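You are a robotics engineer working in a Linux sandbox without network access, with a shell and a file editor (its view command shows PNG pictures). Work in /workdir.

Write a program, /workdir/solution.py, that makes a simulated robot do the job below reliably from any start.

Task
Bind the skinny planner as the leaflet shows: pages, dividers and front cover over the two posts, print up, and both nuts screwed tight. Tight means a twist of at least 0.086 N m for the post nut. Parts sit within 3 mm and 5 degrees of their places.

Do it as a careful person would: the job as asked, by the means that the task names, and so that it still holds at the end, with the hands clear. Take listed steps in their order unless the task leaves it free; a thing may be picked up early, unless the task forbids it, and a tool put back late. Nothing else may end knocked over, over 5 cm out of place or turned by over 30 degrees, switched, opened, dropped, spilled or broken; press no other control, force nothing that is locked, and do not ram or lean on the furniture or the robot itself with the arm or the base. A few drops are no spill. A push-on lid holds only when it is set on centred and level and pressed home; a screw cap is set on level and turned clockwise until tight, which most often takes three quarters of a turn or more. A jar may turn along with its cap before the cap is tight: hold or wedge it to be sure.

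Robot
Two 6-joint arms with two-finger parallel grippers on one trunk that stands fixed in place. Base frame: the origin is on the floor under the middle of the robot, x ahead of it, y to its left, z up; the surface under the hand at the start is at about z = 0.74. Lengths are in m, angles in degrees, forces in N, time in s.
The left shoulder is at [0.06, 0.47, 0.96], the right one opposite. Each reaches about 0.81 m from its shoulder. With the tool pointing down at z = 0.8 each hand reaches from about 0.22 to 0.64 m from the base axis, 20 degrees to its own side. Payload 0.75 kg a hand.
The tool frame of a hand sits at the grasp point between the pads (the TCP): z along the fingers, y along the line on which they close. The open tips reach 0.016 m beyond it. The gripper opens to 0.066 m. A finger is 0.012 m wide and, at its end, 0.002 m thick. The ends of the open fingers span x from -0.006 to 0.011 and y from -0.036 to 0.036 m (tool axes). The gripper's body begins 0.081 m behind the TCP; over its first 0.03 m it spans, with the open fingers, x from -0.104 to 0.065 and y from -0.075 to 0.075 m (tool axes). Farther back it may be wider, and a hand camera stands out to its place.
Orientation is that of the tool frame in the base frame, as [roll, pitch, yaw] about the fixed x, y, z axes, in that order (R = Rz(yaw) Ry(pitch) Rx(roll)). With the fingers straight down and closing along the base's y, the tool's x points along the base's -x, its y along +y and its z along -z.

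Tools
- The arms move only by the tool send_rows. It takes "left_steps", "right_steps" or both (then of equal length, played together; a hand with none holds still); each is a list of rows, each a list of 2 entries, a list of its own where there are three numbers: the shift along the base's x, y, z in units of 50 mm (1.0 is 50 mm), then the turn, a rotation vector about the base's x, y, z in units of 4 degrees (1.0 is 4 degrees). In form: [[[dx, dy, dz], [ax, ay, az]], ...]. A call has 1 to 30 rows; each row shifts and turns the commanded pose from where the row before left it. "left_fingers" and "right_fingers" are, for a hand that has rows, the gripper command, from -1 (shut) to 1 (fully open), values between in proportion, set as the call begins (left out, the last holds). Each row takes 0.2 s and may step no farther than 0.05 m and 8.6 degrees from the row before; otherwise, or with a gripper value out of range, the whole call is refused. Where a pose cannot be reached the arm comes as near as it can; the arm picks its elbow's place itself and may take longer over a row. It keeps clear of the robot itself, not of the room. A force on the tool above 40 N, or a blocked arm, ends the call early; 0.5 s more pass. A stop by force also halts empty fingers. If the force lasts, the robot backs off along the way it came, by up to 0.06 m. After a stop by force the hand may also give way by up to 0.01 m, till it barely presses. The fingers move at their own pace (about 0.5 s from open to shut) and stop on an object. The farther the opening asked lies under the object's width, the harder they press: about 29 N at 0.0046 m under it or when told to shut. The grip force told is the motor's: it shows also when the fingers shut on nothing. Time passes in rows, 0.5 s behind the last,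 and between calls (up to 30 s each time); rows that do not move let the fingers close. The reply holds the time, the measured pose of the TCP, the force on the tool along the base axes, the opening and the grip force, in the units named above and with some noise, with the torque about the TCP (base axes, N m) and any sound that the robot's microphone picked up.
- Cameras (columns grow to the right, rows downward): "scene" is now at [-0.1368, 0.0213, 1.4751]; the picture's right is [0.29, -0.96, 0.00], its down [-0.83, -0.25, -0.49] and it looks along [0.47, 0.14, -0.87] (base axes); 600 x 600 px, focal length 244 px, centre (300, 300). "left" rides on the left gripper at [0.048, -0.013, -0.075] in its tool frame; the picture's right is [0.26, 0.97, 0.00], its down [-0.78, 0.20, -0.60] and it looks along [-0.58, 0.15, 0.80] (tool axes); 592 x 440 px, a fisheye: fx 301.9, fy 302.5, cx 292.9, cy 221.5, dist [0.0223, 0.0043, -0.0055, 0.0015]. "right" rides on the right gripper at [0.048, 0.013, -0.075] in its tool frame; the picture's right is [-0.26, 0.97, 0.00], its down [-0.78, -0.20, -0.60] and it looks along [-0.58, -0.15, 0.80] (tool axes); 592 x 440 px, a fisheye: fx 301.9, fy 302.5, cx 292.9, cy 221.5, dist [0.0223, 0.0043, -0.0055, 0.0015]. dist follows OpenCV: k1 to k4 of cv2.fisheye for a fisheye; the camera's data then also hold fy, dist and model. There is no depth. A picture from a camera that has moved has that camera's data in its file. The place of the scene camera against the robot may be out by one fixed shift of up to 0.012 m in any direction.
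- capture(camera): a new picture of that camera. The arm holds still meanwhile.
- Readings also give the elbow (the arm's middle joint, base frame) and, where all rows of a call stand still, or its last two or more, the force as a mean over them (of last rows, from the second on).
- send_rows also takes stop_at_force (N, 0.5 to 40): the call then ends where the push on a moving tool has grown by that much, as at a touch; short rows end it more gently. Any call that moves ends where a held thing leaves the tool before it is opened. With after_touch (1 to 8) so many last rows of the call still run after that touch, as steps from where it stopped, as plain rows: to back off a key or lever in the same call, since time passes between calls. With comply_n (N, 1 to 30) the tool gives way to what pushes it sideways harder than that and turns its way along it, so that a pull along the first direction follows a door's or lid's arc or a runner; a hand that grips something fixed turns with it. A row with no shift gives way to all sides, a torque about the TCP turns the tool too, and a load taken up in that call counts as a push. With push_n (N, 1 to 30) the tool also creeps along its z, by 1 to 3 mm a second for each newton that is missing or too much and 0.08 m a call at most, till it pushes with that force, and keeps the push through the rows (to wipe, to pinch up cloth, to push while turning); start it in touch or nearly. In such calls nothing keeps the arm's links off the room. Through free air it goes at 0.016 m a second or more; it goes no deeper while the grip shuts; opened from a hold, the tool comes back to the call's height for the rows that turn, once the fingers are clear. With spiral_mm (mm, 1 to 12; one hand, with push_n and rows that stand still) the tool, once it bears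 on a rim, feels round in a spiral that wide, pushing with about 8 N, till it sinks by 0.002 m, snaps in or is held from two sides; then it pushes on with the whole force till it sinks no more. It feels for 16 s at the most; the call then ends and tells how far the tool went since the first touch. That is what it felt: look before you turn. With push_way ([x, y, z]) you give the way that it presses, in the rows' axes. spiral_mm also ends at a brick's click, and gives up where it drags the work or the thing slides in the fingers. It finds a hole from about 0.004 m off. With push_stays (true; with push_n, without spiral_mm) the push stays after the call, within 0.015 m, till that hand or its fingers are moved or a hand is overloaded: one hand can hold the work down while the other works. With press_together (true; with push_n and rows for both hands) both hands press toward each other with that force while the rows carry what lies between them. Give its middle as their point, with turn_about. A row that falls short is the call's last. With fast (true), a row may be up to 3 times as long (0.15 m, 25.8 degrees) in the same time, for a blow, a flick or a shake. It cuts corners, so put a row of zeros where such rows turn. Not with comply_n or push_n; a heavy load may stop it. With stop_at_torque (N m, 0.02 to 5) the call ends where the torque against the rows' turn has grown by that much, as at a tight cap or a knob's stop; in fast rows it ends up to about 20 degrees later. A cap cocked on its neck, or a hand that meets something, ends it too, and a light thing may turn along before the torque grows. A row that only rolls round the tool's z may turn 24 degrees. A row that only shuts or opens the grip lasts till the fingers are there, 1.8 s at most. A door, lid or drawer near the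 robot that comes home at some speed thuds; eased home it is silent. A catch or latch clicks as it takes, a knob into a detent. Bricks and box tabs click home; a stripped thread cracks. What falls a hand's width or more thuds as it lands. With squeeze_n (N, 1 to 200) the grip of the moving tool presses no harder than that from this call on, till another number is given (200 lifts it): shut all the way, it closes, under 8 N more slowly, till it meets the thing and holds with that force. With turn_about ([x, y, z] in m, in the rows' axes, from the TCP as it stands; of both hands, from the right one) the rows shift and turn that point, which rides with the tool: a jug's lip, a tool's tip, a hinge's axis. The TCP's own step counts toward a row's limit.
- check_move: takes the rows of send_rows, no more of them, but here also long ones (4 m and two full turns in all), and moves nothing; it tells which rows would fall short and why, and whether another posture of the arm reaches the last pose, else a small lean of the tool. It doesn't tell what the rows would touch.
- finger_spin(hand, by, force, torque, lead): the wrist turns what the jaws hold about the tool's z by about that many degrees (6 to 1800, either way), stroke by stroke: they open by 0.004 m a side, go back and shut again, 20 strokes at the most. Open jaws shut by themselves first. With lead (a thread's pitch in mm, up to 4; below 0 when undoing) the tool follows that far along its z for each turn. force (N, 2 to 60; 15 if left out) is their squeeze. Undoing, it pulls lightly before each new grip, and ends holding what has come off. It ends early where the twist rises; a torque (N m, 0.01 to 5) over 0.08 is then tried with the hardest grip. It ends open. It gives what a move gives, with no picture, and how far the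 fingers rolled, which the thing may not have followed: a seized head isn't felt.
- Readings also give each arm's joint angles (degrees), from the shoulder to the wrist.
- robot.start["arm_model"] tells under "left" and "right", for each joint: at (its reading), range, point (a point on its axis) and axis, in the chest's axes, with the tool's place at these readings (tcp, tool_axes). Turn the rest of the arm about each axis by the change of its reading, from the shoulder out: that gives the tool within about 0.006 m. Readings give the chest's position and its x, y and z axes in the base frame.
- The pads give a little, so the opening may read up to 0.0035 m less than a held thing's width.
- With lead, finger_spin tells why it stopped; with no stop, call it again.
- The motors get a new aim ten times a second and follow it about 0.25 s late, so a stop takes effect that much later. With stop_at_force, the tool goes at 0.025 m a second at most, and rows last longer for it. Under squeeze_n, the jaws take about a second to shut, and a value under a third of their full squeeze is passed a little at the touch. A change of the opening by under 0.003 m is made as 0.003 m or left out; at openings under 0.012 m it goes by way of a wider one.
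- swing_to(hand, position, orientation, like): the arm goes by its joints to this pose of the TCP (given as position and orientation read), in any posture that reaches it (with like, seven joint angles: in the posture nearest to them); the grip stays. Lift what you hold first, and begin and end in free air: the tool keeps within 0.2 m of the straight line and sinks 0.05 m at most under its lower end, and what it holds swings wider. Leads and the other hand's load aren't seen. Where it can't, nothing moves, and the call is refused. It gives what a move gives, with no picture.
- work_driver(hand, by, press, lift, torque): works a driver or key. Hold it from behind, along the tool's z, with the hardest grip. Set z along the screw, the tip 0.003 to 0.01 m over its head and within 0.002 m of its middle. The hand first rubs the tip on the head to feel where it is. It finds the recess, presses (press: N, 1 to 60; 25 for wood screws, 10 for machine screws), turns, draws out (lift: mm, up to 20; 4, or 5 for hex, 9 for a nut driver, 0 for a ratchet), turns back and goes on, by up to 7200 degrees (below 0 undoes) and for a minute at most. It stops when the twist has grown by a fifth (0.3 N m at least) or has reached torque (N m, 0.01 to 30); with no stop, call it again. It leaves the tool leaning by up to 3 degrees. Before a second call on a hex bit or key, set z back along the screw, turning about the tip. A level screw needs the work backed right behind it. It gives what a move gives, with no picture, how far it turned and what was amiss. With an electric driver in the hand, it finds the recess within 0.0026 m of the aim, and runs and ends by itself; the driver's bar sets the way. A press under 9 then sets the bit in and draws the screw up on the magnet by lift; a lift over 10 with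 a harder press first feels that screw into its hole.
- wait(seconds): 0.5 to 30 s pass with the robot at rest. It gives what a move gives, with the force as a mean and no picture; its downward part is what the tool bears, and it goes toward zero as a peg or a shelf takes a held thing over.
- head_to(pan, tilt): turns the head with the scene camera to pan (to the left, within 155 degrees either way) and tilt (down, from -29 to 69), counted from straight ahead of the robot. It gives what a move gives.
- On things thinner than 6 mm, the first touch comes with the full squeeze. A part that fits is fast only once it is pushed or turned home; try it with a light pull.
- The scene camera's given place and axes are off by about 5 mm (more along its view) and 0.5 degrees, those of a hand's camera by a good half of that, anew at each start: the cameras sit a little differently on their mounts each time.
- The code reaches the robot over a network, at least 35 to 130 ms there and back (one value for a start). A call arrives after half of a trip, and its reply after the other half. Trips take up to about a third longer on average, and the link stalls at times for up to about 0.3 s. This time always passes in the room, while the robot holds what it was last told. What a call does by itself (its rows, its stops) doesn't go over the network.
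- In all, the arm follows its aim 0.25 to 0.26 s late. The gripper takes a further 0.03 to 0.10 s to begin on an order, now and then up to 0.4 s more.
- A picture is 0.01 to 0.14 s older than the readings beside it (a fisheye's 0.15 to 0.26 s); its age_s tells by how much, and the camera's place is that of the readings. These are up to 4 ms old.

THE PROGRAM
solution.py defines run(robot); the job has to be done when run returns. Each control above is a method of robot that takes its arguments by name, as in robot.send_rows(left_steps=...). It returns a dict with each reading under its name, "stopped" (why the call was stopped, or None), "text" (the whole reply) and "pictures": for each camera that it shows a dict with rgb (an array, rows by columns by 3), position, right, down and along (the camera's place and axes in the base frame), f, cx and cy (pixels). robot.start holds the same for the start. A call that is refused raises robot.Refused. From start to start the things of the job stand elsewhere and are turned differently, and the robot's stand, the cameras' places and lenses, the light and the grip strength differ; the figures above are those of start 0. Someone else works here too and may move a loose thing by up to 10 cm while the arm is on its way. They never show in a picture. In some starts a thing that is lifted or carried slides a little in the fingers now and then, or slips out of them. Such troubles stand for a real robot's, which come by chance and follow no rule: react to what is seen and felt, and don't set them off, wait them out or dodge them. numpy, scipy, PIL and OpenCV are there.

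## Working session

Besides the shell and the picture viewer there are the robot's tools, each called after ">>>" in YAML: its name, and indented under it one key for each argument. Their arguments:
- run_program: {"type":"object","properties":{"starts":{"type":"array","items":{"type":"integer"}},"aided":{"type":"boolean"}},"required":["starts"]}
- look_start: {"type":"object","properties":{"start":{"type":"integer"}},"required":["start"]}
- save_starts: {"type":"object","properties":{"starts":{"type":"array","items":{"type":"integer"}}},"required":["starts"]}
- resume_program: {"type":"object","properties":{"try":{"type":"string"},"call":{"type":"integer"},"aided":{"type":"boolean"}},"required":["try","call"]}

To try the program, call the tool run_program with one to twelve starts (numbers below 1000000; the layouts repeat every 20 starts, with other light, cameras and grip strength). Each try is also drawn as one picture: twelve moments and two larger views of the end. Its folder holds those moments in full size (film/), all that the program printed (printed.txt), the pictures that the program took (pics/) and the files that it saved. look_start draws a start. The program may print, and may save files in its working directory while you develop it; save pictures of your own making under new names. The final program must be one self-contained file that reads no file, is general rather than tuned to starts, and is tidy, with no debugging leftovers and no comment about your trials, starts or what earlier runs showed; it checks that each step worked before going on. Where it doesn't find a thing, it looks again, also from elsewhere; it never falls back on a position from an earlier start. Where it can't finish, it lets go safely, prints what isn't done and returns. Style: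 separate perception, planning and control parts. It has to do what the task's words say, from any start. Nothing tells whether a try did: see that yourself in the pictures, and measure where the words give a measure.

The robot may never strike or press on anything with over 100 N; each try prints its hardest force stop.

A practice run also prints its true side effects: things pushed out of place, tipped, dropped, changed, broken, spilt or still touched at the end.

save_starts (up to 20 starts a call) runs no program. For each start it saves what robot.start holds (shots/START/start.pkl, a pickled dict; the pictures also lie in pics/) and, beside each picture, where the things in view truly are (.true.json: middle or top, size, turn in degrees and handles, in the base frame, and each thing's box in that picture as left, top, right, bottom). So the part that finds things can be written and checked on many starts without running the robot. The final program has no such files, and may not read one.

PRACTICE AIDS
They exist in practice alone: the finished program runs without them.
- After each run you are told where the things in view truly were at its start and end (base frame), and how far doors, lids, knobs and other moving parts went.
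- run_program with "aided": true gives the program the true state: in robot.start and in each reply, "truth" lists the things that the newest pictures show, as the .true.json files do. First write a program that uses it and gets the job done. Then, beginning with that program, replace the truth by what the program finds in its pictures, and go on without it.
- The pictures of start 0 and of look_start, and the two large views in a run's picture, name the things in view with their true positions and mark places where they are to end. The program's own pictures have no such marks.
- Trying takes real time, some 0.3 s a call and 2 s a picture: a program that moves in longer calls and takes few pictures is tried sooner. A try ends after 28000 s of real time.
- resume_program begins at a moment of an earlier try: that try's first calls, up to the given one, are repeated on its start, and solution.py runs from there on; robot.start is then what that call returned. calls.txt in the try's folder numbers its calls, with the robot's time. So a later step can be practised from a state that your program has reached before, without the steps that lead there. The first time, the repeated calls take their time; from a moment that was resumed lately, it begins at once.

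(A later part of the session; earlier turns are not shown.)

```bash
cd /workdir; cat src/j_task.py
```

```text
# ======================================================================================
# Control: the job
# ======================================================================================

@dataclass
class Load:
    """A part in the hand, with the tool's pose in its frame and the place that it came from."""
    part: Part
    grip: np.ndarray
    origin: np.ndarray


class Binder(Crew):
    """Does the job step by step. Each step checks its result and raises Setback if it's amiss."""
    ATTEMPTS = 8
    SHEET_SQUEEZE, FULL_SQUEEZE = 15, 200
    PLANNER_VIEWS = [shift(-25 * MM, -85 * MM), shift(-10 * MM, 70 * MM)]

    def __init__(self, robot):
        super().__init__(robot)
        self.builder = None
        self.load = None
        self.home = None
        self.is_planner_lost = False
        self.wedges = {}
        self.nuts_tight = set()

    # ---- Taking and putting down

    def is_allowed(self, part, leg):
        """Whether the robot would let the arms go through a leg and the one after it."""
        if leg.onward is not None and not self.is_allowed(part, leg.onward):
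            return False
        start, end = (spot @ grip_at(part, leg.hold, full_depth(part)) for spot in (leg.start, leg.end))
        return self.use(leg.arm).accepts(lifted(start), start, lifted(start), lifted(end), end)

    def choose_leg(self, part, place, goal, visited):
        arms = [arm for arm in self.arms if arm.model.landmarks]
        legs = plan_route(self.bench, self.builder, arms, part, place, goal, visited)
        return next((leg for leg in legs if self.is_allowed(part, leg)), None)

    def approach(self, part, goal, visited):
        """Brings a hand above the part, ready for the next leg of its way; gives that leg and the picture."""
        for place in self.whereabouts(part):
            for is_measured in (False, True, True, True):
                leg = self.choose_leg(part, place, goal, visited)
                if leg is None:
                    place = None if is_measured else self.inspect(part, place)
                else:
                    leg.arm.travel(leg.start @ grip_at(part, leg.hold, full_depth(part)))
                    picture = leg.arm.look()
                    place = self.measure(picture, part, leg.start)
                    if place is not None and is_near(place, leg.start, 10 * MM, 5 * DEG):
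                        leg.start = place
                        return leg, picture
                if place is None:
                    break
        raise Setback(f"the {part.name} can't be found or reached")

    def pick(self, part, leg):
        """Takes the part. Where the ground leaves little room, the fingertips come down on it."""
        arm, place = self.arm, leg.start
        depth = free_depth(self.bench, part, place, leg.hold)
        grip, deeper = (grip_at(part, leg.hold, depth + more) for more in (0, 2 * MM))
        touches = depth < 4 * MM and self.bench.bears(place @ deeper, opening_for(part))
        grip = deeper if touches else grip
        goal = place @ grip
        self.load = Load(part, grip, place)
        arm.grip(opening_for(part))
        arm.move(place @ shift(z=14 * MM) @ grip, pace=8 * MM)
        if part is NUT or (depth < 4 * MM and not touches):
            arm.settle(arm.angles_for(goal), lambda: is_near(arm.tool, goal, 1.3 * MM))
        else:
            arm.move(goal, pace=3 * MM, rest=1, trust=0.0)
        if not is_near(arm.tool, goal, 5 * MM):
            raise Setback(f"the fingers didn't get down round the {part.name}")
        grip[[0, 2], 3] = (inverse(place) @ arm.tool)[[0, 2], 3]
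        arm.grip(0, squeeze_n=self.FULL_SQUEEZE if part is NUT else self.SHEET_SQUEEZE)
        if not arm.holds(part):
            raise Setback(f"the fingers didn't close on the {part.name}")
        arm.rise()

    def look_with_load(self):
        """Measures how the load sits in the fingers, and gives the picture with the load masked."""
        arm, load = self.arm, self.load
        picture = arm.look()
        fit = sight_held(picture, load.part, arm.tool @ inverse(load.grip)) if arm.holds(load.part) else None
        if fit is None:
            raise Setback(f"the {load.part.name} isn't in the fingers as it was taken")
        load.grip = inverse(fit.place) @ arm.tool
        hide_part(picture, load.part, fit.place)
        return picture

    def let_go(self):
        self.arm.grip(self.arm.opening + 20 * MM)
        self.load = None
        self.arm.rise()
        self.arm.grip(FULL_OPENING)

    def lower_and_let_go(self, place, gap):
        """Lets the load go `gap` above its place, or higher where the fingertips need the room."""
        part, goal = self.load.part, place @ self.load.grip
        rise = max(gap, 0.5 * MM - self.bench.headroom(goal, part))
        self.arm.move(shift(z=rise) @ goal, pace=3 * MM, rest=2, trust=0.0)
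        self.bench.places[part].insert(0, place)
        self.let_go()

    def put_down(self, place):
        self.arm.move(shift(z=14 * MM) @ place @ self.load.grip, pace=8 * MM)
        self.lower_and_let_go(place, 1 * MM)

    def fetch(self, part, goal):
        """Gets the part into the builder's hand, by way of a relay where it's out of that arm's reach.

        Tells whether it did; it doesn't for a sheet that turns out to be on the posts already.
        """
        visited = []
        for _ in range(4):
            leg, picture = self.approach(part, goal, visited)
            if part is not NUT and self.note_if_bound(picture, part, leg.start):
                return False
            self.pick(part, leg)
            if leg.onward is None:
                return True
            visited.append(leg.start)
            self.arm.travel(leg.end @ self.load.grip)
            self.look_with_load()
            self.put_down(leg.end)
        raise Setback(f"the {part.name} doesn't get nearer to the planner")

    def recover(self):
        """Frees the hand: a part that it still holds goes back, a lost one is expected under it."""
        arm, load, bench = self.arm, self.load, self.bench
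        if load is not None:
            below = bench.landing(load.part, arm.tool @ inverse(load.grip))
            if arm.holds(load.part):
                spots = [bench.resting_pose(load.part, load.origin), *bench.relay_spots(load.part)]
                spots = (spot for spot in spots if spot is not None and strain(arm.model, spot @ load.grip) < np.inf)
                spot = next(spots, below)
                arm.travel(spot @ load.grip)
                return self.put_down(spot)
            self.lost_at[load.part] = below
        if arm is not None and (load is not None or arm.opening < FULL_OPENING - 3 * MM):
            self.let_go()

    # ---- The planner

    def sight_planner(self, picture):
        """Measures the planner anew, and tells whether the picture shows it about where it was."""
        bench, known = self.bench, self.bench.planner
        fit = sight_stack(picture, bench.top, known)
        self.is_planner_lost = fit is None
        if fit is not None:
            bench.planner = levelled(self.learn_from(picture, fit, bench.stack_z))
        return fit is not None and is_near(bench.planner, known, 12 * MM, 6 * DEG)

    def find_planner_if_lost(self):
        if self.is_planner_lost:
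            self.is_planner_lost = False
            self.bench.planner = self.find(self.bench.top)

    def post_frame(self, picture, posts, must_see):
        """The planner's frame at the height of the posts' ends, with these posts where the picture shows them.

        Where it doesn't show them, they are taken to be in the middle of their holes, unless they must be seen.
        """
        frame = shift(z=POST_TOP_Z - self.bench.stack_z) @ self.bench.planner
        fit = sight_posts(picture, frame, posts)
        return levelled(fit.place) if fit.support > 0.5 else None if must_see else frame

    def choose_slide(self, goals):
        arm = self.use(self.builder)
        for slide in plan_slides(self.bench, arm.model, goals)[:12]:
            tools = [place @ slide.grip for place in slide.way]
            if arm.accepts(lifted(tools[0]), *tools):
                return slide
        raise Setback("there's no way to slide the planner")

    def slide_planner(self, goals):
        """Takes the planner by its sides and slides it to the best of the goals; gives that goal."""
        arm, bench = self.use(self.builder), self.bench
        for _ in range(3):
            slide = self.choose_slide(goals)
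            arm.travel(bench.planner @ slide.grip)
            if self.sight_planner(arm.look()):
                break
        else:
            raise Setback("the planner isn't where it was")
        arm.move(shift(z=14 * MM) @ bench.planner @ slide.grip, pace=8 * MM)
        arm.move(bench.planner @ slide.grip, pace=3 * MM, rest=1, trust=0.0)
        arm.grip(0, squeeze_n=self.SHEET_SQUEEZE)
        if not arm.holds(bench.top):
            raise Setback("the fingers didn't close on the planner")
        grip = slide.grip.copy()
        grip[[0, 2], 3] = (inverse(bench.planner) @ arm.tool)[[0, 2], 3]
        try:
            arm.drag([at_height(place, bench.planner[2, 3] + 1 * MM) @ grip for place in slide.way[1:]])
        finally:
            bench.planner = levelled(arm.tool @ inverse(grip), bench.stack_z)
        self.let_go()
        if not self.sight_planner(arm.look()) or not is_near(bench.planner, slide.way[-1], 12 * MM, 6 * DEG):
            raise Setback("the planner didn't get to where it was slid")
        return slide.way[-1]

    # ---- The sheets

    def note_if_bound(self, picture, part, place):
        """Tells whether the sheet lies flat on the others with both posts in its holes, and notes it."""
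        seat = at_height(self.bench.planner, self.bench.stack_z + part.thickness)
        rise = (place - seat)[2, 3]
        if not is_near(place, seat, 20 * MM, 20 * DEG) or abs(rise) > 2 * MM or tilt_of(place) > 3 * DEG:
            return False
        if sight_posts(picture, levelled(place, POST_TOP_Z + rise), POSTS).support < 0.3:
            return False
        self.bench.bind(part, place)
        return True

    def thread_sheet(self):
        """Brings the held sheet's holes over the posts and lets it down onto the planner."""
        arm, load, bench = self.arm, self.load, self.bench
        holes, blind_looks = POSTS - [0, 0, load.part.thickness], 0
        for _ in range(7):
            tool = at_height(bench.planner, POST_TOP_Z + load.part.thickness) @ load.grip
            views = [tool @ view for view in self.PLANNER_VIEWS if strain(arm.model, tool @ view) < np.inf] or [tool]
            arm.travel(views[blind_looks % len(views)])
            picture = self.look_with_load()
            if abs(load.grip[2, 1]) > np.sin(4 * DEG):
                raise Setback(f"the {load.part.name} sits askew between the fingers")
            frame = self.post_frame(picture, POSTS, blind_looks < 2) if self.sight_planner(picture) else None
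            if frame is None:
                blind_looks += 1
                continue
            above = frame @ shift(z=load.part.thickness)
            arm.set_on(shift(z=-2 * MM) @ above @ load.grip, carry(inverse(load.grip), holes))
            self.look_with_load()
            depths = frame[2, 3] - carry(arm.tool @ inverse(load.grip), holes)[:, 2]
            if depths.mean() > 3.2 * MM and depths.min() > 1.8 * MM:
                seat = at_height(above, bench.planner[2, 3] + load.part.thickness)
                return self.lower_and_let_go(seat, 2.5 * MM)
        raise Setback(f"the {load.part.name} didn't go onto the posts")

    def bind_sheet(self, part):
        bench = self.bench
        self.find_planner_if_lost()
        if not self.fetch(part, at_height(bench.planner, POST_TOP_Z + part.thickness)):
            return
        self.thread_sheet()
        picture = self.arm.look()
        place = self.measure(picture, part, bench.places[part][0])
        if place is None or not self.note_if_bound(picture, part, place):
            raise Setback(f"the {part.name} doesn't lie flat on the planner")

    # ---- The nuts

    def is_wedged(self, post):
        return post in self.wedges and is_near(self.bench.planner, self.wedges[post], 15 * MM, 10 * DEG)

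    def check_wedge(self, post):
        if not self.is_wedged(post):
            raise Setback("the planner has left its place by the tray")

    def wedge_planner(self, post):
        """Slides the planner to a tray that keeps it from turning along with this post's nut."""
        bench, model = self.bench, self.builder.model
        self.home = bench.planner if self.home is None else self.home
        goal = self.choose_slide(wedges(bench, model, post, bench.trays)).way[-1]
        tray = self.sight_tray(self.builder, min(bench.trays, key=lambda tray: apart(tray, goal)))
        self.wedges = {post: self.slide_planner(wedges(bench, model, post, [tray]))}

    def view_of_post(self, post, tool, attempt):
        """A pose above the tool's from which the camera sees a post and most of the planner."""
        centre = self.bench.planner[:2, 3] * 0.4 + self.bench.posts()[post][:2, 3] * 0.6
        above = pose(tool[:3, :3], [*centre, TRAVEL_Z + (10 + 15 * (attempt % 2)) * MM])
        return above @ shift(x=-25 * MM)

    def set_nut(self, post):
        """Sets the held nut on a post, down to the start of the thread."""
        arm, load, bench = self.arm, self.load, self.bench
        for attempt in range(7):
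            goal = nut_goal(arm.model, bench.posts()[post]) @ load.grip
            arm.travel(self.view_of_post(post, goal, attempt))
            picture = self.look_with_load()
            frame = self.post_frame(picture, POSTS[[post]], attempt < 2) if self.sight_planner(picture) else None
            if frame is None:
                continue
            self.check_wedge(post)
            end = frame @ shift(*POSTS[post])
            goal = at_height(nut_goal(arm.model, end), end[2, 3] + NUT.thickness - 2 * MM) @ load.grip
            arm.set_on(goal, carry(inverse(load.grip), [[0, 0, -NUT.thickness]]))
            if (arm.tool - goal)[2, 3] < -0.2 * MM:
                self.load, bench.thread_left[post] = None, THREAD_ANGLE
                return
        raise Setback("the nut didn't go onto its post")

    def nut_place(self, post):
        """Where the nut is on its post, going by the thread that is left."""
        gap = THREAD_LENGTH * max(self.bench.thread_left[post], 0) / THREAD_ANGLE
        return at_height(nut_goal(self.builder.model, self.bench.posts()[post]), NUT_SEAT_Z + gap)

    def has_nut(self, post):
        """Looks whether the nut that was set on a post is there."""
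        arm = self.use(self.builder)
        for attempt in range(4):
            arm.travel(self.view_of_post(post, self.nut_place(post) @ DOWN, attempt))
            picture = arm.look()
            if self.sight_planner(picture) and shows_nut(picture, self.nut_place(post)):
                return True
        if self.is_planner_lost:
            raise Setback("the planner isn't where it was")
        del self.bench.thread_left[post]
        return False

    def reach_for_nut(self, post):
        """Brings the open fingers down round a nut that is on its post."""
        arm, tool = self.arm, self.nut_place(post) @ grip_at(NUT, np.eye(4), 5 * MM)
        arm.grip(opening_for(NUT))
        arm.move(lifted(tool), shift(z=14 * MM) @ tool, pace=8 * MM)
        arm.run_up(arm.angles_for(tool), 0.6)

    def face_nut(self, post, stroke):
        """Sees to it that the open fingers reach far down the nut and have it well between their pads."""
        arm, bench = self.arm, self.bench
        for _ in range(4):
            picture = arm.look()
            fit = sight_round_post(picture, bench.top, bench.planner, POSTS[post])
            if fit is None or not shows_nut(picture, at_height(fit.place @ shift(*POSTS[post]), self.nut_place(post)[2, 3])):
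                raise Setback("the nut isn't between the fingers")
            bench.planner = levelled(fit.place, bench.stack_z)
            self.check_wedge(post)
            nut = at_height(sight_nut_face(picture, self.nut_place(post)), NUT_SEAT_Z + fit.place[2, 3] - bench.stack_z)
            tool = nut @ grip_at(NUT, shift(stroke.offset), stroke.depth)
            if (np.abs(inverse(tool) @ arm.tool)[:3, 3] < stroke.leeway).all():
                return
            arm.settle(arm.angles_for(tool), lambda: is_near(arm.tool, tool, 1.1 * MM))

    def turn_nut(self, post, stroke):
        """One clockwise stroke with the nut pressed down; tells whether the twist has ended it."""
        arm = self.arm
        arm.grip(0, squeeze_n=self.FULL_SQUEEZE)
        if not arm.holds(NUT):
            raise Setback("the fingers didn't close on the nut on its post")
        start, push = arm.angles[5], arm.pressing(stroke.press)
        if stroke.press:
            arm.send([arm.aim + push] * 3)
        count = int(np.ceil(stroke.angle / stroke.step))
        aims = [arm.aim - Arm.WRIST * stroke.angle * min(row / count, 1) for row in range(1, count + 3)]
        is_stopped = not arm.send(aims, stop_at_torque=stroke.torque)
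        self.bench.thread_left[post] -= start - arm.angles[5]
        if is_stopped and "torque" not in str(arm.reply["stopped"]):
            raise Setback(f"the turning of the nut was cut short ({arm.reply['stopped']})")
        if stroke.press and not is_stopped:
            arm.send([arm.aim - push])
        arm.grip(opening_for(NUT))
        arm.send([arm.aim + Arm.WRIST * (start - arm.angles[5])] * 3)
        return is_stopped

    def regrip_and_turn(self, post, stroke):
        self.face_nut(post, stroke)
        return self.turn_nut(post, stroke)

    def screw_down(self, post):
        """Runs the nut down its thread, then tightens it with ever shorter strokes and more twist."""
        left = self.bench.thread_left
        while left[post] > 150 * DEG:
            if self.regrip_and_turn(post, replace(RUN_DOWN, angle=min(RUN_DOWN.angle, left[post] - 60 * DEG))):
                break
        for stroke, count in TIGHTENING:
            if not any(self.regrip_and_turn(post, stroke) for _ in range(count)):
                raise Setback("the nut turns on without getting tight")

    def fit_nut(self, post):
        bench = self.bench
        self.find_planner_if_lost()
        if not self.is_wedged(post):
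            self.wedge_planner(post)
        if post in bench.thread_left and self.has_nut(post):
            self.check_wedge(post)
            self.reach_for_nut(post)
        else:
            self.fetch(NUT, nut_goal(self.builder.model, bench.posts()[post]))
            self.set_nut(post)
            self.turn_nut(post, CATCH_THREAD)
        self.screw_down(post)
        self.let_go()
        if not self.has_nut(post):
            raise Setback("the nut isn't on its post")
        self.nuts_tight.add(post)

    # ---- The whole job

    def meet_planner(self):
        """Finds the back cover. The arm next to it will build the planner."""
        self.bench.planner = self.calibrate(BACK_COVER)
        self.builder = self.arm

    def meet_sheet(self, part):
        """Finds a sheet that hasn't been seen yet, and what lies round it."""
        if not self.bench.places[part]:
            self.bench.places[part] = [self.calibrate(part)]
            self.survey(self.bench.places[part][0])

    def slide_home(self):
        self.find_planner_if_lost()
        self.slide_planner([(0, self.home)])

    def persist(self, attempts, step, *arguments):
        """Tries a step till it works, and tells whether it did."""
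        for _ in range(attempts):
            try:
                self.recover()
                step(*arguments)
                return True
            except (Setback, self.robot.Refused) as setback:
                print(f"Setback: {setback}.")
        return False

    def work(self):
        steps = [(self.meet_planner,)]
        steps += [(step, part) for step in (self.meet_sheet, self.bind_sheet) for part in LEAFLET_ORDER]
        steps += [(self.fit_nut, post) for post in range(len(POSTS))]
        if all(self.persist(self.ATTEMPTS, *step) for step in steps):
            self.persist(2, self.slide_home)
        self.persist(self.ATTEMPTS, self.park)

    def undone(self):
        sheets = [f"the {part.name} not bound" for part in LEAFLET_ORDER if part not in self.bench.bound]
        return sheets + [f"nut {post + 1} not tight" for post in range(len(POSTS)) if post not in self.nuts_tight]


def run(robot):
    binder = Binder(robot)
    binder.work()
    undone = binder.undone()
    print("Not done: " + ", ".join(undone) + "." if undone else "The planner is bound and both nuts are tight.")
```

```bash
cd /workdir; cat src/a_head.py src/g_plan.py
```

```text
"""Binds the skinny planner: six sheets over the two posts of the back cover, then two nuts.

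Lengths are in metres and angles in radians unless a name or comment says otherwise.
A pose is a 4 x 4 matrix. A sheet's frame lies in the middle of its printed face, with x
towards its heading, y towards its holes and z out of the print.
"""
from dataclasses import dataclass, field, replace
from functools import cached_property
from itertools import product

import cv2
import numpy as np
from scipy.optimize import linprog
from scipy.spatial.transform import Rotation

MM = 1e-3
DEG = np.pi / 180


# ======================================================================================
# Geometry
# ======================================================================================

def pose(rotation=np.eye(3), position=(0, 0, 0)):
    matrix = np.eye(4)
    matrix[:3, :3] = rotation
    matrix[:3, 3] = position
    return matrix


def turn(vector):
    return Rotation.from_rotvec(vector).as_matrix()


def shift(x=0.0, y=0.0, z=0.0):
    return pose(position=(x, y, z))


def flat_pose(x, y, z, yaw):
    return pose(turn([0, 0, yaw]), (x, y, z))


def tipped(about_x=0.0, about_y=0.0):
    return pose(turn([about_x, about_y, 0]))


ENDS = (np.eye(4), flat_pose(0, 0, 0, np.pi))


def at_height(matrix, z):
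    return shift(z=z - matrix[2, 3]) @ matrix


def inverse(matrix):
    return pose(matrix[:3, :3].T, -matrix[:3, :3].T @ matrix[:3, 3])


def carry(matrix, points):
    return np.asarray(points) @ matrix[:3, :3].T + matrix[:3, 3]


def nudge(vector):
    """The pose for a small shift and turn, given as six numbers."""
    return pose(turn(vector[3:6]), vector[:3])


def as_vector(matrix):
    return np.r_[matrix[:3, 3], Rotation.from_matrix(matrix[:3, :3]).as_rotvec()]


def difference(to, start):
    """Shift and turn from one pose to another, in the axes that both are given in."""
    return as_vector(pose(to[:3, :3] @ start[:3, :3].T, to[:3, 3] - start[:3, 3]))


def nearest_rotation(matrix):
    u, _, vt = np.linalg.svd(matrix)
    return u @ vt


def yaw_of(matrix):
    return np.arctan2(matrix[1, 0], matrix[0, 0])


def tilt_of(matrix):
    return np.arccos(np.clip(matrix[2, 2], -1, 1))


def levelled(matrix, z=None):
    return flat_pose(matrix[0, 3], matrix[1, 3], matrix[2, 3] if z is None else z, yaw_of(matrix))


def is_near(one, other, distance, angle=np.pi):
    step = difference(one, other)
    return np.linalg.norm(step[:3]) < distance and np.linalg.norm(step[3:]) <= angle


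def apart(one, other):
    """The distance between two poses as seen from above."""
    return np.linalg.norm((one - other)[:2, 3])


def wrapped(angle):
    return (angle + np.pi) % (2 * np.pi) - np.pi


def unit(vectors):
    return vectors / np.maximum(np.linalg.norm(vectors, axis=-1, keepdims=True), 1e-12)


def jacobian(function, at, steps):
    value = function(at)
    columns = [(function(at + step) - value) / size for step, size in zip(np.diag(steps), steps)]
    return value, np.array(columns).T


# ======================================================================================
# Planning: what lies where, and the ways to move it
# ======================================================================================

class Bench:
    """What is known to be on the table: loose parts, trays, and the planner, by its top sheet's pose."""

    def __init__(self):
        self.places = {part: [] for part in [*LEAFLET_ORDER, NUT]}
        self.trays = []
        self.planner = None
        self.bound = [BACK_COVER]
        self.thread_left = {}

    @property
    def top(self):
        return self.bound[-1]

    @property
    def stack_z(self):
        return TABLE_Z + sum(part.thickness for part in self.bound)

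    def usual_height(self, part):
        if part is self.top:
            return self.stack_z
        return (TRAY_FLOOR_Z if part is NUT else RAIL_Z) + part.thickness

    def bind(self, part, place):
        self.bound.append(part)
        self.places[part] = []
        self.planner = levelled(place, self.stack_z)

    def note_tray(self, tray):
        self.trays = [other for other in self.trays if apart(other, tray) > 0.2] + [tray]

    def posts(self):
        return [at_height(self.planner @ shift(*post), POST_TOP_Z) for post in POSTS]

    def is_at_post(self, nut):
        """Whether what looks like a loose nut is more likely a post, or the nut on it."""
        return any(apart(nut, end) < (25 if post in self.thread_left else 10) * MM
                   for post, end in enumerate(self.posts()))

    def is_on_sheet(self, points):
        """Whether any of the points lies over a loose sheet."""
        return any((np.abs(carry(inverse(sheet), points)[:, :2]) < [70 * MM, 32 * MM]).all(1).any()
                   for part in LEAFLET_ORDER for sheet in self.places[part])

    def solids(self):
        """Everything on the table as boxes: the pose of the top face, its length and its width."""
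        for tray, (x, y, length, width, z) in product(self.trays, TRAY_BOXES):
            yield at_height(tray @ shift(x * MM, y * MM), z), length * MM, width * MM
        for part, places in self.places.items():
            for place in places:
                yield place, part.length, part.width
        yield self.planner, self.top.length, self.top.width
        for post in self.posts():
            yield post, 2 * HOLE_RADIUS, 2 * HOLE_RADIUS

    def ground(self, points, margin=0.0):
        """The height of the highest thing within `margin` of each point."""
        heights = np.full(len(points), TABLE_Z)
        for face, length, width in self.solids():
            tops = face[2, 3] - (points[:, :2] - face[:2, 3]) @ face[:2, 2] / face[2, 2]
            local = (np.c_[points[:, :2], tops] - face[:3, 3]) @ face[:3, :2]
            inside = (np.abs(local) < np.array([length, width]) / 2 + margin).all(1)
            heights[inside] = np.maximum(heights, tops)[inside]
        return heights

    def headroom(self, tool, part):
        """How far the fingertips stay above the ground while they close on a part or leave it."""
        tips = [carry(tool, finger_ends(opening)) for opening in np.linspace(part.width, opening_for(part), 3)]
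        return (np.tile(tips[0][:, 2], 3) - self.ground(np.vstack(tips), 3 * MM)).min()

    def bears(self, tool, opening):
        """Whether the ground would stop the fingertips before the tool got there."""
        tips = carry(tool, finger_ends(opening))
        return (tips[:, 2] < self.ground(tips)).any()

    def landing(self, part, place):
        """A level pose on the highest thing under the part."""
        points = NUT.underside(place) if part is NUT else carry(place, part.footprint)
        return levelled(place, self.ground(points).max() + part.thickness)

    def resting_pose(self, part, place):
        """How the part would lie if it were put down there; None where it wouldn't lie still and clear."""
        place = levelled(place)
        points = NUT.underside(place) if part is NUT else carry(place, part.footprint)
        for others, clearance in ((self.places[NUT], 25 * MM), ([self.planner], 80 * MM)):
            if any(np.linalg.norm(points[:, :2] - other[:2, 3], axis=1).min() < clearance for other in others):
                return None
        if self.is_on_sheet(points[np.abs(carry(inverse(place), points)[:, 0]) < 8 * MM]):
            return None
        heights = self.ground(points)
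        if part is NUT:
            is_flat = self.ground(points, 13 * MM).max() - heights.min() < 1 * MM
            return at_height(place, heights.max() + NUT.thickness) if is_flat else None
        terms = np.c_[np.ones(len(points)), part.footprint[:, :2]]
        planes = np.array([linprog([1, x * MM, y * MM], -terms, -heights, bounds=(None, None)).x
                           for x, y in ((8, 0), (-8, 8), (-8, -8))])
        z, slope_x, slope_y = planes.mean(0)
        if np.ptp(terms @ planes.T, axis=1).max() > 1.5 * MM or np.hypot(slope_x, slope_y) > 0.22:
            return None
        return at_height(place, z) @ tipped(slope_y, -slope_x) @ shift(z=part.thickness)

    def relay_spots(self, part):
        """Places where a part can wait for its next grip: a nut between the arms, a sheet at the trays."""
        if part is NUT:
            spots = [shift(x * MM, y * MM) for x, y in product(range(245, 400, 30), range(-120, 121, 30))]
            spots.sort(key=lambda spot: np.hypot(spot[0, 3], abs(spot[1, 3]) + 0.55))
        else:
            along = [(-72, 74), (-72, 86), (-110, 175), (-70, 175), (-30, 175)]
            across = [(-90, 100), (-90, 114), (15, 43), (-185, 100)]
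            spots = [flat_pose(x * MM, side * y * MM, 0, yaw) for places, yaw in ((along, 0), (across, np.pi / 2))
                     for (x, y), side in product(places, (1, -1))]
            spots = [tray @ spot @ end for tray, spot, end in product(self.trays, TRAY_SLOTS + spots, ENDS)]
        spots = [self.resting_pose(part, spot) for spot in spots]
        return [spot for spot in spots if spot is not None][:12 if part is NUT else None]

    def turning_point(self, place):
        """The point nearest to a place at which the planner can be turned without meeting anything."""
        point = np.minimum(place[:3, 3], [FARTHEST_SLIDE_X - 70 * MM, np.inf, np.inf])
        for tray in self.trays:
            x, y, z = carry(inverse(tray), point)
            point = carry(tray, [x, np.sign(y) * max(abs(y), TRAY_SIDE + 90 * MM), z])
        return point


TRAVEL_Z = 0.816
NEAREST_FINGER_X, NEAREST_POST_X, FARTHEST_SLIDE_X = 0.212, 0.28, 0.49
WEDGE_GAP, WEDGE_ANGLE = 5 * MM, 8 * DEG
LEANS = np.arange(-30, 31, 7.5) * DEG
RELAY_COST = 2.5


def lifted(tool):
    """The pose above, at which the hand and its load pass over everything."""
    return at_height(tool, max(tool[2, 3], TRAVEL_Z + 40 * MM * np.sin(tilt_of(tool @ DOWN))))


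def opening_for(part):
    return min(part.width + 36 * MM, FULL_OPENING)


def full_depth(part):
    """How far the fingertips should reach below a part's top."""
    return (8 if part in (NUT, LEAFLET_ORDER[-1]) else 10) * MM


def grip_at(part, hold, depth):
    """The tool's pose in the part's frame."""
    middle = part.thickness / 2
    return shift(z=-middle) @ hold @ shift(z=TIP_DEPTH + middle - depth) @ DOWN


def free_depth(bench, part, place, hold):
    """The depth of grip that the ground round the part leaves room for."""
    headroom = bench.headroom(place @ grip_at(part, hold, full_depth(part)), part)
    return full_depth(part) + min(0, headroom - 0.5 * MM)


def holds(part, leans):
    """The ways to hold a part, each with its cost: upright and by the middle is best."""
    slides, ends = ([1.5], [np.eye(4)]) if part is NUT else ((0, -20, 20, -36, 36), ENDS)
    return [(abs(lean) / (10 * DEG) + abs(slide) / 10, shift(slide * MM) @ end @ tipped(0, lean))
            for lean, slide, end in product(leans, slides, ends)]


def stances(part, place):
    """The poses that a part at this place may be taken to have: a nut is round."""
    if part is not NUT:
        return [place]
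    return [flat_pose(*place[:3, 3], yaw) for yaw in np.arange(0, 360, 30) * DEG]


def strain(model, tool):
    """How awkward a low pose of the tool and the pose above it are; infinite if they won't do."""
    too_near = carry(tool, finger_ends(FULL_OPENING))[:, 0].min() < NEAREST_FINGER_X
    leans_out = carry(tool, HAND_BODY)[:, 0].max() > tool[0, 3] + 135 * MM
    low = None if too_near or leans_out else model.reach(tool)
    high = None if low is None else model.reach(lifted(tool))
    if high is None or abs(high[5] - low[5]) > np.pi:
        return np.inf
    leeway = min(model.leeway(low), model.leeway(high)) / DEG
    return max(0, 10 / leeway - 1) + 0.1 * abs(low[5]) if leeway > 2 else np.inf


@dataclass
class Leg:
    """One arm's way of taking a part from one place to another."""
    cost: float
    arm: object
    hold: np.ndarray
    start: np.ndarray
    end: np.ndarray
    onward: "Leg" = None


def plan_legs(bench, arm, part, place, ends, leans, enough):
    """The cheapest few ways for an arm to take the part from its place to one of the ends."""
    legs = []
    for cost, hold in sorted(holds(part, leans), key=lambda option: option[0]):
        if len(legs) >= enough and cost > legs[enough - 1].cost:
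            break
        grip = grip_at(part, hold, full_depth(part))
        starts = [(strain(arm.model, start @ grip), start) for start in stances(part, place)]
        starts = [(effort, start) for effort, start in starts if effort < np.inf]
        if not starts:
            continue
        end_effort, end = min(((strain(arm.model, end @ grip), end) for end in ends), key=lambda pair: pair[0])
        for effort, start in starts if end_effort < np.inf else []:
            depth = free_depth(bench, part, start, hold)
            if depth > 0:
                shallowness = (full_depth(part) - depth) / (2 * MM)
                legs.append(Leg(cost + effort + end_effort + shallowness, arm, hold, start, end))
        legs.sort(key=lambda leg: leg.cost)
    return legs[:enough]


def plan_route(bench, builder, arms, part, place, goal, visited):
    """Yields first legs of the part's way to its goal, best first: straight there or by a new relay."""
    def last_legs(start, enough):
        return plan_legs(bench, builder, part, start, [goal], [0] if part is NUT else LEANS, enough)

    legs = last_legs(place, 4)
    yield from (leg for leg in legs if leg.cost < RELAY_COST)
    legs = [leg for leg in legs if leg.cost >= RELAY_COST]
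    for spot in bench.relay_spots(part):
        if all(apart(spot, other) > 30 * MM for other in [place, *visited]):
            for onward, arm in product(last_legs(spot, 1), arms):
                for leg in plan_legs(bench, arm, part, place, stances(part, spot), LEANS, 3 if part is NUT else 1):
                    legs.append(replace(leg, cost=leg.cost + RELAY_COST + onward.cost, onward=onward))
    yield from sorted(legs, key=lambda leg: leg.cost)


def nut_goal(model, post):
    """The nut's pose on top of a post, turned so that the wrist has a whole stroke before it."""
    for yaw in (0, np.pi):
        place = flat_pose(*post[:2, 3], POST_TOP_Z + NUT.thickness, yaw)
        angles = model.reach(place @ DOWN)
        if angles is not None:
            return place @ flat_pose(0, 0, 0, 133 * DEG - angles[5])
    return place


@dataclass
class Stroke:
    """One turn of the wrist with a nut: how far, in what steps, to what twist (N m) and under what press (N).

    The fingers reach `depth` below the top of the seated nut, with its middle `offset` along their pads.
    """
    angle: float
    step: float
    torque: float
    press: float
    depth: float = 8 * MM
    offset: float = 2.5 * MM
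    leeway: tuple = (1.8 * MM, 2.5 * MM, 1.2 * MM)


CATCH_THREAD = Stroke(270 * DEG, 22.5 * DEG, 0.06, 10)
RUN_DOWN = Stroke(270 * DEG, 22.5 * DEG, 0.06, 0, 6 * MM, 1 * MM, (2.5 * MM, 3.5 * MM, 2 * MM))
TIGHTENING = [(Stroke(60 * DEG, 5 * DEG, 0.06, 8), 10), (Stroke(30 * DEG, 3 * DEG, 0.09, 8), 8)]


@dataclass
class Slide:
    """A way of sliding the planner over the table: the tool's pose in its frame, and its poses."""
    cost: float
    grip: np.ndarray
    way: list


def wedges(bench, model, post, trays):
    """Poses in which the planner can't turn along with this post's nut, each with its cost.

    The corner that is farthest from the post then swings against the side of a tray.
    """
    found = []
    from_corner = flat_pose(0, 0, 0, -WEDGE_ANGLE) @ shift(-bench.top.length / 2, bench.top.width / 2) @ ENDS[post]
    for tray, side, along in product(trays, ENDS, np.arange(-80, 81, 20) * MM):
        wall = at_height(tray @ side @ shift(along, TRAY_SIDE + WEDGE_GAP), bench.stack_z)
        place = wall @ from_corner
        end = at_height(place @ shift(*POSTS[post]), POST_TOP_Z)
        faces_planner = (inverse(wall) @ bench.planner)[1, 3] > -20 * MM
        if faces_planner and end[0, 3] > NEAREST_POST_X and bench.top.underside(place)[:, 0].max() < FARTHEST_SLIDE_X:
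            found.append((abs(along) / (40 * MM) + 2 * strain(model, nut_goal(model, end) @ DOWN), place))
    return found


def plan_slides(bench, model, goals):
    """The ways to slide the planner to one of the goals, given with their costs; best first."""
    slides, start = [], bench.planner
    for (cost, goal), end in product(goals, ENDS):
        grip, point = grip_at(bench.top, end, 12 * MM), bench.turning_point(goal)
        way = [start, pose(start[:3, :3], point), pose(goal[:3, :3], point), goal]
        cost += np.mean([strain(model, place @ grip) for place in way]) + apart(start, goal) / 0.15
        if cost < np.inf:
            rolls = np.abs(np.diff([model.reach(place @ grip)[5] for place in way]))
            if rolls.max() < np.pi:
                slides.append(Slide(cost + 0.4 * rolls.sum(), grip, way))
    return sorted(slides, key=lambda slide: slide.cost)
```

```bash
cd /workdir; cat src/h_arm.py src/i_find.py
```

```text
# ======================================================================================
# Control: one arm
# ======================================================================================

class Setback(Exception):
    """A step didn't work out as planned."""


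def take_picture(robot, camera, gains=1.0):
    return Picture(robot.capture(camera=camera)["pictures"][camera], gains)


class Arm:
    """Moves one hand to true poses and takes pictures with its camera.

    A joint trails its aim by its friction, so each aim leads the wanted angle by that much.
    """
    FRICTION = np.array([0.3, 0.8, 0.55, 0.3, 0.35, 0.45]) * DEG
    RUN_UP = np.array([1.5, 1.5, 1.5, 1.5, -1.5, 1.5]) * DEG
    STIFFNESS = np.array([200.0, 200, 200, 40, 40, 40])
    SHOULDER, WRIST = np.eye(6)[[1, 5]]

    def __init__(self, robot, hand):
        self.robot, self.hand = robot, hand
        start = robot.start
        chest = pose(nearest_rotation(np.array(start["chest axes"]).T), start["chest position"])
        self.chain = Chain(start["arm_model"][hand], chest)
        self.read(start)
        self.aim = solve_angles(self.chain.forward, pose(DOWN[:3, :3], start[hand + "_position"]), self.angles)[0]
        self.grip(FULL_OPENING)
        self.bias = self.aim - self.angles
        picture = take_picture(robot, hand)
        self.gains = white_balance(picture)
        self.told_mount = inverse(self.chain.forward(self.angles)[0]) @ picture.pose
        self.model = ArmModel(self.chain, self.told_mount)
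        self.mounts = []

    @property
    def tool(self):
        return self.model.tool(self.angles)

    def read(self, reply):
        reading = pose(Rotation.from_euler("xyz", reply[self.hand + "_orientation"], degrees=True).as_matrix(),
                       reply[self.hand + "_position"])
        joints = np.radians(reply[self.hand + "_joint angles"])[self.chain.real]
        self.angles = solve_angles(self.chain.forward, reading, joints)[0]
        self.opening = reply[self.hand + "_grip_width"]
        self.reply = reply

    def holds(self, part):
        return abs(self.opening - part.width + 1 * MM) < 3 * MM

    def look(self, learn_mount=False):
        """A picture taken at rest, with the camera's true pose and the fingers masked."""
        for _ in range(4):
            picture = take_picture(self.robot, self.hand, self.gains)
            reading = picture.pose @ inverse(self.told_mount)
            at_rest = is_near(reading, self.chain.forward(self.angles)[0], 0.35 * MM)
            self.angles = solve_angles(self.chain.forward, reading, self.angles)[0]
            if at_rest:
                break
        mount = fit_mount(picture, reading, self.opening) if learn_mount else None
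        if mount is not None:
            self.mounts.append(mount[:3, 3])
            self.model.mount = pose(self.told_mount[:3, :3], np.median(self.mounts, 0))
        picture.pose = self.model.camera(self.angles)
        hide_fingers(picture, self.model.camera_in_tool(), self.opening)
        return picture

    def rows(self, aims):
        poses = [self.chain.forward(aim)[0] for aim in [self.aim, *aims]]
        steps = [difference(to, start) for start, to in zip(poses, poses[1:])]
        rows = [[(step[:3] / (50 * MM)).tolist(), (step[3:] / (4 * DEG)).tolist()] for step in steps]
        return {self.hand + "_steps": rows}

    def short_steps(self, aims):
        """The aims, with more between them where a row would go too far. A mere roll may go farther."""
        steps = []
        for start, to in zip([self.aim, *aims], aims):
            if np.allclose(to[:5], start[:5], 0, 1e-7):
                rows = abs(to[5] - start[5]) / (23 * DEG)
            else:
                step = difference(self.chain.forward(to)[0], self.chain.forward(start)[0])
                rows = max(np.linalg.norm(step[:3]) / (45 * MM), np.linalg.norm(step[3:]) / (7.5 * DEG))
            steps += list(np.linspace(start, to, int(rows) + 2)[1:])
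        return steps

    def send(self, aims, **options):
        """Plays the joint aims, one to a row; tells whether they ran to their end."""
        aims = self.short_steps(aims)
        for first in range(0, len(aims), 30):
            batch = aims[first:first + 30]
            self.read(self.robot.send_rows(**self.rows(batch), **options))
            self.aim = batch[-1]
            if self.reply["stopped"] or "commanded pose is now" in self.reply["text"]:
                self.aim, self.bias = self.angles.copy(), np.zeros(6)
                return False
        return True

    def follow(self, path, rest=0, trust=1.0):
        """Takes the joints along a path. `trust` is how far the aim is then corrected by the readings."""
        lead = np.clip(self.aim - self.bias - self.angles, -self.FRICTION, self.FRICTION)
        aims = []
        for start, to in zip([self.angles, *path], path):
            lead = np.clip(lead + 4 * (to - start), -self.FRICTION, self.FRICTION)
            aims.append(to + lead + self.bias)
        if not self.send(aims + aims[-1:] * rest):
            raise Setback(f"the {self.hand} arm fell short ({self.reply['stopped'] or 'out of reach'})")
        self.bias = self.bias + trust * (path[-1] - self.angles)

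    def angles_for(self, goal):
        angles = self.model.reach(goal)
        if angles is None:
            raise Setback(f"the {self.hand} arm can't reach {np.round(goal[:3, 3], 3)}")
        return angles

    def move(self, *goals, pace=30 * MM, rest=0, trust=1.0):
        """Goes in straight lines through the goals, by at most `pace` a row."""
        path = [self.angles]
        for goal in goals:
            path += straight_path(self.model, path[-1], self.angles_for(goal), pace)
        self.follow(path[1:], rest, trust)

    def drag(self, goals):
        """Goes slowly through the goals against friction, and makes up for what is missing at the last."""
        for goal in goals[:-1]:
            self.move(goal, pace=10 * MM, rest=2, trust=0.3)
        for _ in range(4):
            self.move(goals[-1], pace=5 * MM, rest=2, trust=0.6)
            if is_near(self.tool, goals[-1], 2.5 * MM):
                break

    def accepts(self, *goals):
        """Whether the robot would let the hand go through the goals."""
        path = [self.angles]
        for goal in goals:
            line = straight_path(self.model, path[-1], self.angles_for(goal), 50 * MM)
            path += line[::-(len(line) // (30 // len(goals)) + 1)][::-1]
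        reply = self.robot.check_move(**self.rows([angles + self.bias for angles in path[1:]]))
        return "every row is in reach" in reply["text"]

    def rise(self, rest=0):
        """Goes straight up to the height for travelling."""
        if lifted(self.tool)[2, 3] > self.tool[2, 3] + 8 * MM:
            above = solve_angles(self.model.forward, lifted(self.tool), self.angles)[0]
            self.follow(straight_path(self.model, self.angles, above, 10 * MM), rest)

    def travel(self, tool):
        """Goes to the pose above the given one and comes to rest there."""
        self.rise()
        self.move(lifted(tool), rest=3)

    def run_up(self, angles, trust):
        """Comes to the angles from above with all joints moving, which lands them most alike."""
        shares = (1, 1, 0.5, 0.25, 0.12, 0.05, 0)
        self.follow([angles - share * self.RUN_UP for share in shares], 3, trust)

    def settle(self, angles, is_there):
        """Runs up to the angles till the hand is there, or till it seems to rest on something."""
        bias = self.bias
        for trust in [0.6] + [0.4] * 11:
            self.run_up(angles, trust)
            if self.model.levers(angles) @ (self.bias - bias) < -6 * MM:
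                self.bias = bias
                return
            if is_there():
                return

    def set_on(self, goal, points):
        """Brings points of the load (in the tool frame) through where the goal has them, to 3 mm deeper.

        The last stretch is made by the shoulder alone, so that no other joint can slip.
        """
        angles = self.angles_for(goal)
        upward = self.SHOULDER / self.model.forward(angles)[1][2, 1]

        def height():
            return (self.tool - goal)[2, 3]

        def is_there():
            arrival = self.model.tool(self.angles - height() * upward)
            misses = np.linalg.norm((carry(arrival, points) - carry(goal, points))[:, :2], axis=1)
            return misses.max() < 0.5 * MM and height() > 2.7 * MM

        self.move(shift(z=22 * MM) @ goal)
        self.run_up(angles + 9 * MM * upward, 1.0)
        self.settle(angles + 5 * MM * upward, is_there)
        way = (height() + 3 * MM) * upward
        self.follow([self.angles - share * way for share in np.linspace(0.2, 1, 5)], 2, 0.0)

    def pressing(self, force):
        """What to add to the aim so that the soft joints press the tool down with a force."""
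        return -force * self.chain.forward(self.angles)[1][2] / self.STIFFNESS

    def fingers(self, opening):
        return {self.hand + "_fingers": float(np.clip(2 * opening / FULL_OPENING - 1, -1, 1))}

    def grip(self, opening, **options):
        self.send([self.aim] * 3, **self.fingers(opening), **options)
# ======================================================================================
# Control: finding things with both arms
# ======================================================================================

class Crew:
    """The two arms, of which one works while the other is parked, and what they have seen."""
    OVERVIEW_Z = 1.02
    SWEEP = [shift(x, y) for x, y in product((0.34, 0.46), (0.25, 0.0, 0.5, -0.25, 0.7))]
    CALIBRATION_VIEWS = [(0, 0, 0.84, 0), (0.02, 0.03, 0.816, 70), (0.02, -0.03, 0.816, -70), (0.03, 0, 0.816, 0)]

    def __init__(self, robot):
        self.robot = robot
        self.arms = [Arm(robot, hand) for hand in ("left", "right")]
        self.scene_gains = white_balance(Picture(robot.start["pictures"]["scene"]))
        self.at_work = list(self.arms)
        self.arm = None
        self.bench = Bench()
        self.lost_at = {}

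    def park(self, but=None):
        for arm in [arm for arm in self.at_work if arm is not but]:
            arm.travel(flat_pose(0.27, 0.85 * arm.chain.shoulder[1, 3], 0.97, 0) @ DOWN)
            self.at_work.remove(arm)

    def use(self, arm):
        self.park(but=arm)
        self.arm, self.at_work = arm, [arm]
        return arm

    def look_from(self, view, arm=None):
        """A picture with the tool at a pose, by the nearer arm if none is given; None if it's out of reach."""
        arm = arm or min(self.arms, key=lambda arm: apart(view, arm.chain.shoulder))
        if strain(arm.model, view) == np.inf or not self.use(arm).accepts(lifted(arm.tool), view):
            return None
        arm.travel(view)
        return arm.look(learn_mount=not arm.model.landmarks)

    def overview(self, centre):
        return self.look_from(flat_pose(max(centre[0, 3] - 0.085, 0.26), centre[1, 3], self.OVERVIEW_Z, 0) @ DOWN)

    def spot(self, picture, part, area):
        """Places where a picture from afar seems to show the part, other than those known."""
        bench = self.bench
        if part is not NUT:
            return spot_sheets(picture, part, bench.usual_height(part), area, PLAUSIBLE, part is not bench.top)
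        return [place for place in spot_nuts(picture, bench.usual_height(NUT), area)
                if not bench.is_at_post(place) and all(apart(place, other) > 20 * MM for other in bench.places[NUT])]

    def survey(self, centre):
        """Notes the sheets that lie round a place, their tray and the nut in it."""
        picture, bench, area = self.overview(centre), self.bench, area_round(centre, 0.24)
        if picture is None:
            return
        for part in LEAFLET_ORDER:
            if not bench.places[part] and part not in bench.bound:
                bench.places[part] = spot_sheets(picture, part, bench.usual_height(part), area, SURE)[:1]
        sheets = [place for part in LEAFLET_ORDER for place in bench.places[part] if apart(place, centre) < 0.2]
        tray = spot_tray(picture, [sheet @ inverse(slot) for sheet, slot in product([centre, *sheets], TRAY_SLOTS)])
        if tray is not None:
            bench.note_tray(tray)
            bench.places[NUT] += [place for place in self.spot(picture, NUT, area)
                                  if bench.ground(place[None, :3, 3], 3 * MM)[0] == TRAY_FLOOR_Z][:1]

    def sight_tray(self, arm, guess):
        """Measures a tray from above the side that faces the planner; gives the best pose known."""
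        side = np.sign((inverse(guess) @ self.bench.planner)[1, 3])
        guesses = [guess @ flat_pose(x * MM, y * MM, 0, 0) for x, y in product((0, -20, 20), repeat=2)]
        for x, y, yaw in ((0, 0.13, 75), (-0.05, 0.15, 55), (0, 0.19, 90)):
            view = at_height(guess @ flat_pose(x, side * y, 0, -side * yaw * DEG), self.OVERVIEW_Z - 0.03)
            picture = self.look_from(view @ DOWN, arm)
            tray = None if picture is None else spot_tray(picture, guesses)
            if tray is not None:
                self.bench.note_tray(tray)
                return tray
        return guess

    def learn_from(self, picture, fit, z):
        """Lets the arm learn from a sheet that lies level at a known height; gives the sheet's pose."""
        arm = self.arm
        if not arm.model.landmarks or tilt_of(fit.place) > 1.5 * DEG or abs(fit.place[2, 3] - z) > 3 * MM:
            return fit.place
        landmark = Landmark(levelled(fit.place, z), z)
        arm.model.learn(landmark, arm.angles, fit)
        picture.pose = arm.model.camera(arm.angles)
        return landmark.place

    def measure(self, picture, part, guess):
        """The pose of a part near the guess in a close picture; or None."""
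        bench = self.bench
        if part is not NUT:
            fit = sight_sheet(picture, part, guess)
            if fit is None or part is bench.top and (fit.support < SURE or bench.is_on_sheet(fit.place[None, :3, 3])):
                return None
            return self.learn_from(picture, fit, bench.usual_height(part))
        for place in sight_nuts(picture, guess, 0.11):
            if not bench.is_at_post(place):
                z = bench.ground(place[None, :3, 3])[0] + NUT.thickness
                return seen_at_height(picture, place, z) if abs(z - place[2, 3]) < 5 * MM else place
        return None

    def inspect(self, part, guess):
        picture = self.look_from(flat_pose(max(guess[0, 3] + 0.01, 0.25), guess[1, 3], 0.84, 0) @ DOWN)
        return None if picture is None else self.measure(picture, part, guess)

    def look_round(self, part, centre):
        """Yields the places of a part that an overview hints at and a close look bears out."""
        picture = self.overview(centre)
        for guess in [] if picture is None else self.spot(picture, part, area_round(centre, 0.2))[:2]:
            place = self.inspect(part, guess)
            if place is not None:
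                yield place

    def hunt(self, part):
        """Yields the places of a part that may be anywhere, beginning with the head camera's hints."""
        self.park()
        scene = take_picture(self.robot, "scene", self.scene_gains)
        for centre in self.spot(scene, part, WORK_AREA)[:2] + self.SWEEP:
            yield from self.look_round(part, centre)

    def whereabouts(self, part):
        """Yields places of a loose part: near where it was lost, where it was seen, then anywhere."""
        if part in self.lost_at:
            yield from self.look_round(part, self.lost_at.pop(part))
        known = self.bench.places[part]
        while known:
            place = known.pop(0)
            yield place
            yield from self.look_round(part, place)
        yield from self.hunt(part)

    def find(self, part):
        for place in self.hunt(part):
            return levelled(place, self.bench.usual_height(part))
        raise Setback(f"the {part.name} can't be found")

    def calibrate(self, part):
        """Finds a sheet and learns the errors of the arm next to it from several views; gives its pose."""
        place = self.find(part)
        arm, landmark = self.arm, Landmark(place, place[2, 3])
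        for x, y, z, yaw in self.CALIBRATION_VIEWS:
            view = at_height(shift(x, y) @ flat_pose(*landmark.place[:3, 3], yaw * DEG), z) @ DOWN
            if strain(arm.model, view) < np.inf and arm.accepts(view):
                arm.travel(view)
                fit = sight_sheet(arm.look(learn_mount=True), part, landmark.place)
                if fit is not None:
                    arm.model.learn(landmark, arm.angles, fit)
        if len(landmark.sightings) < 2 or arm.model.worst_miss(landmark) > 1.5 * MM:
            arm.model.forget(landmark)
            raise Setback(f"the views of the {part.name} don't agree")
        return landmark.place
```

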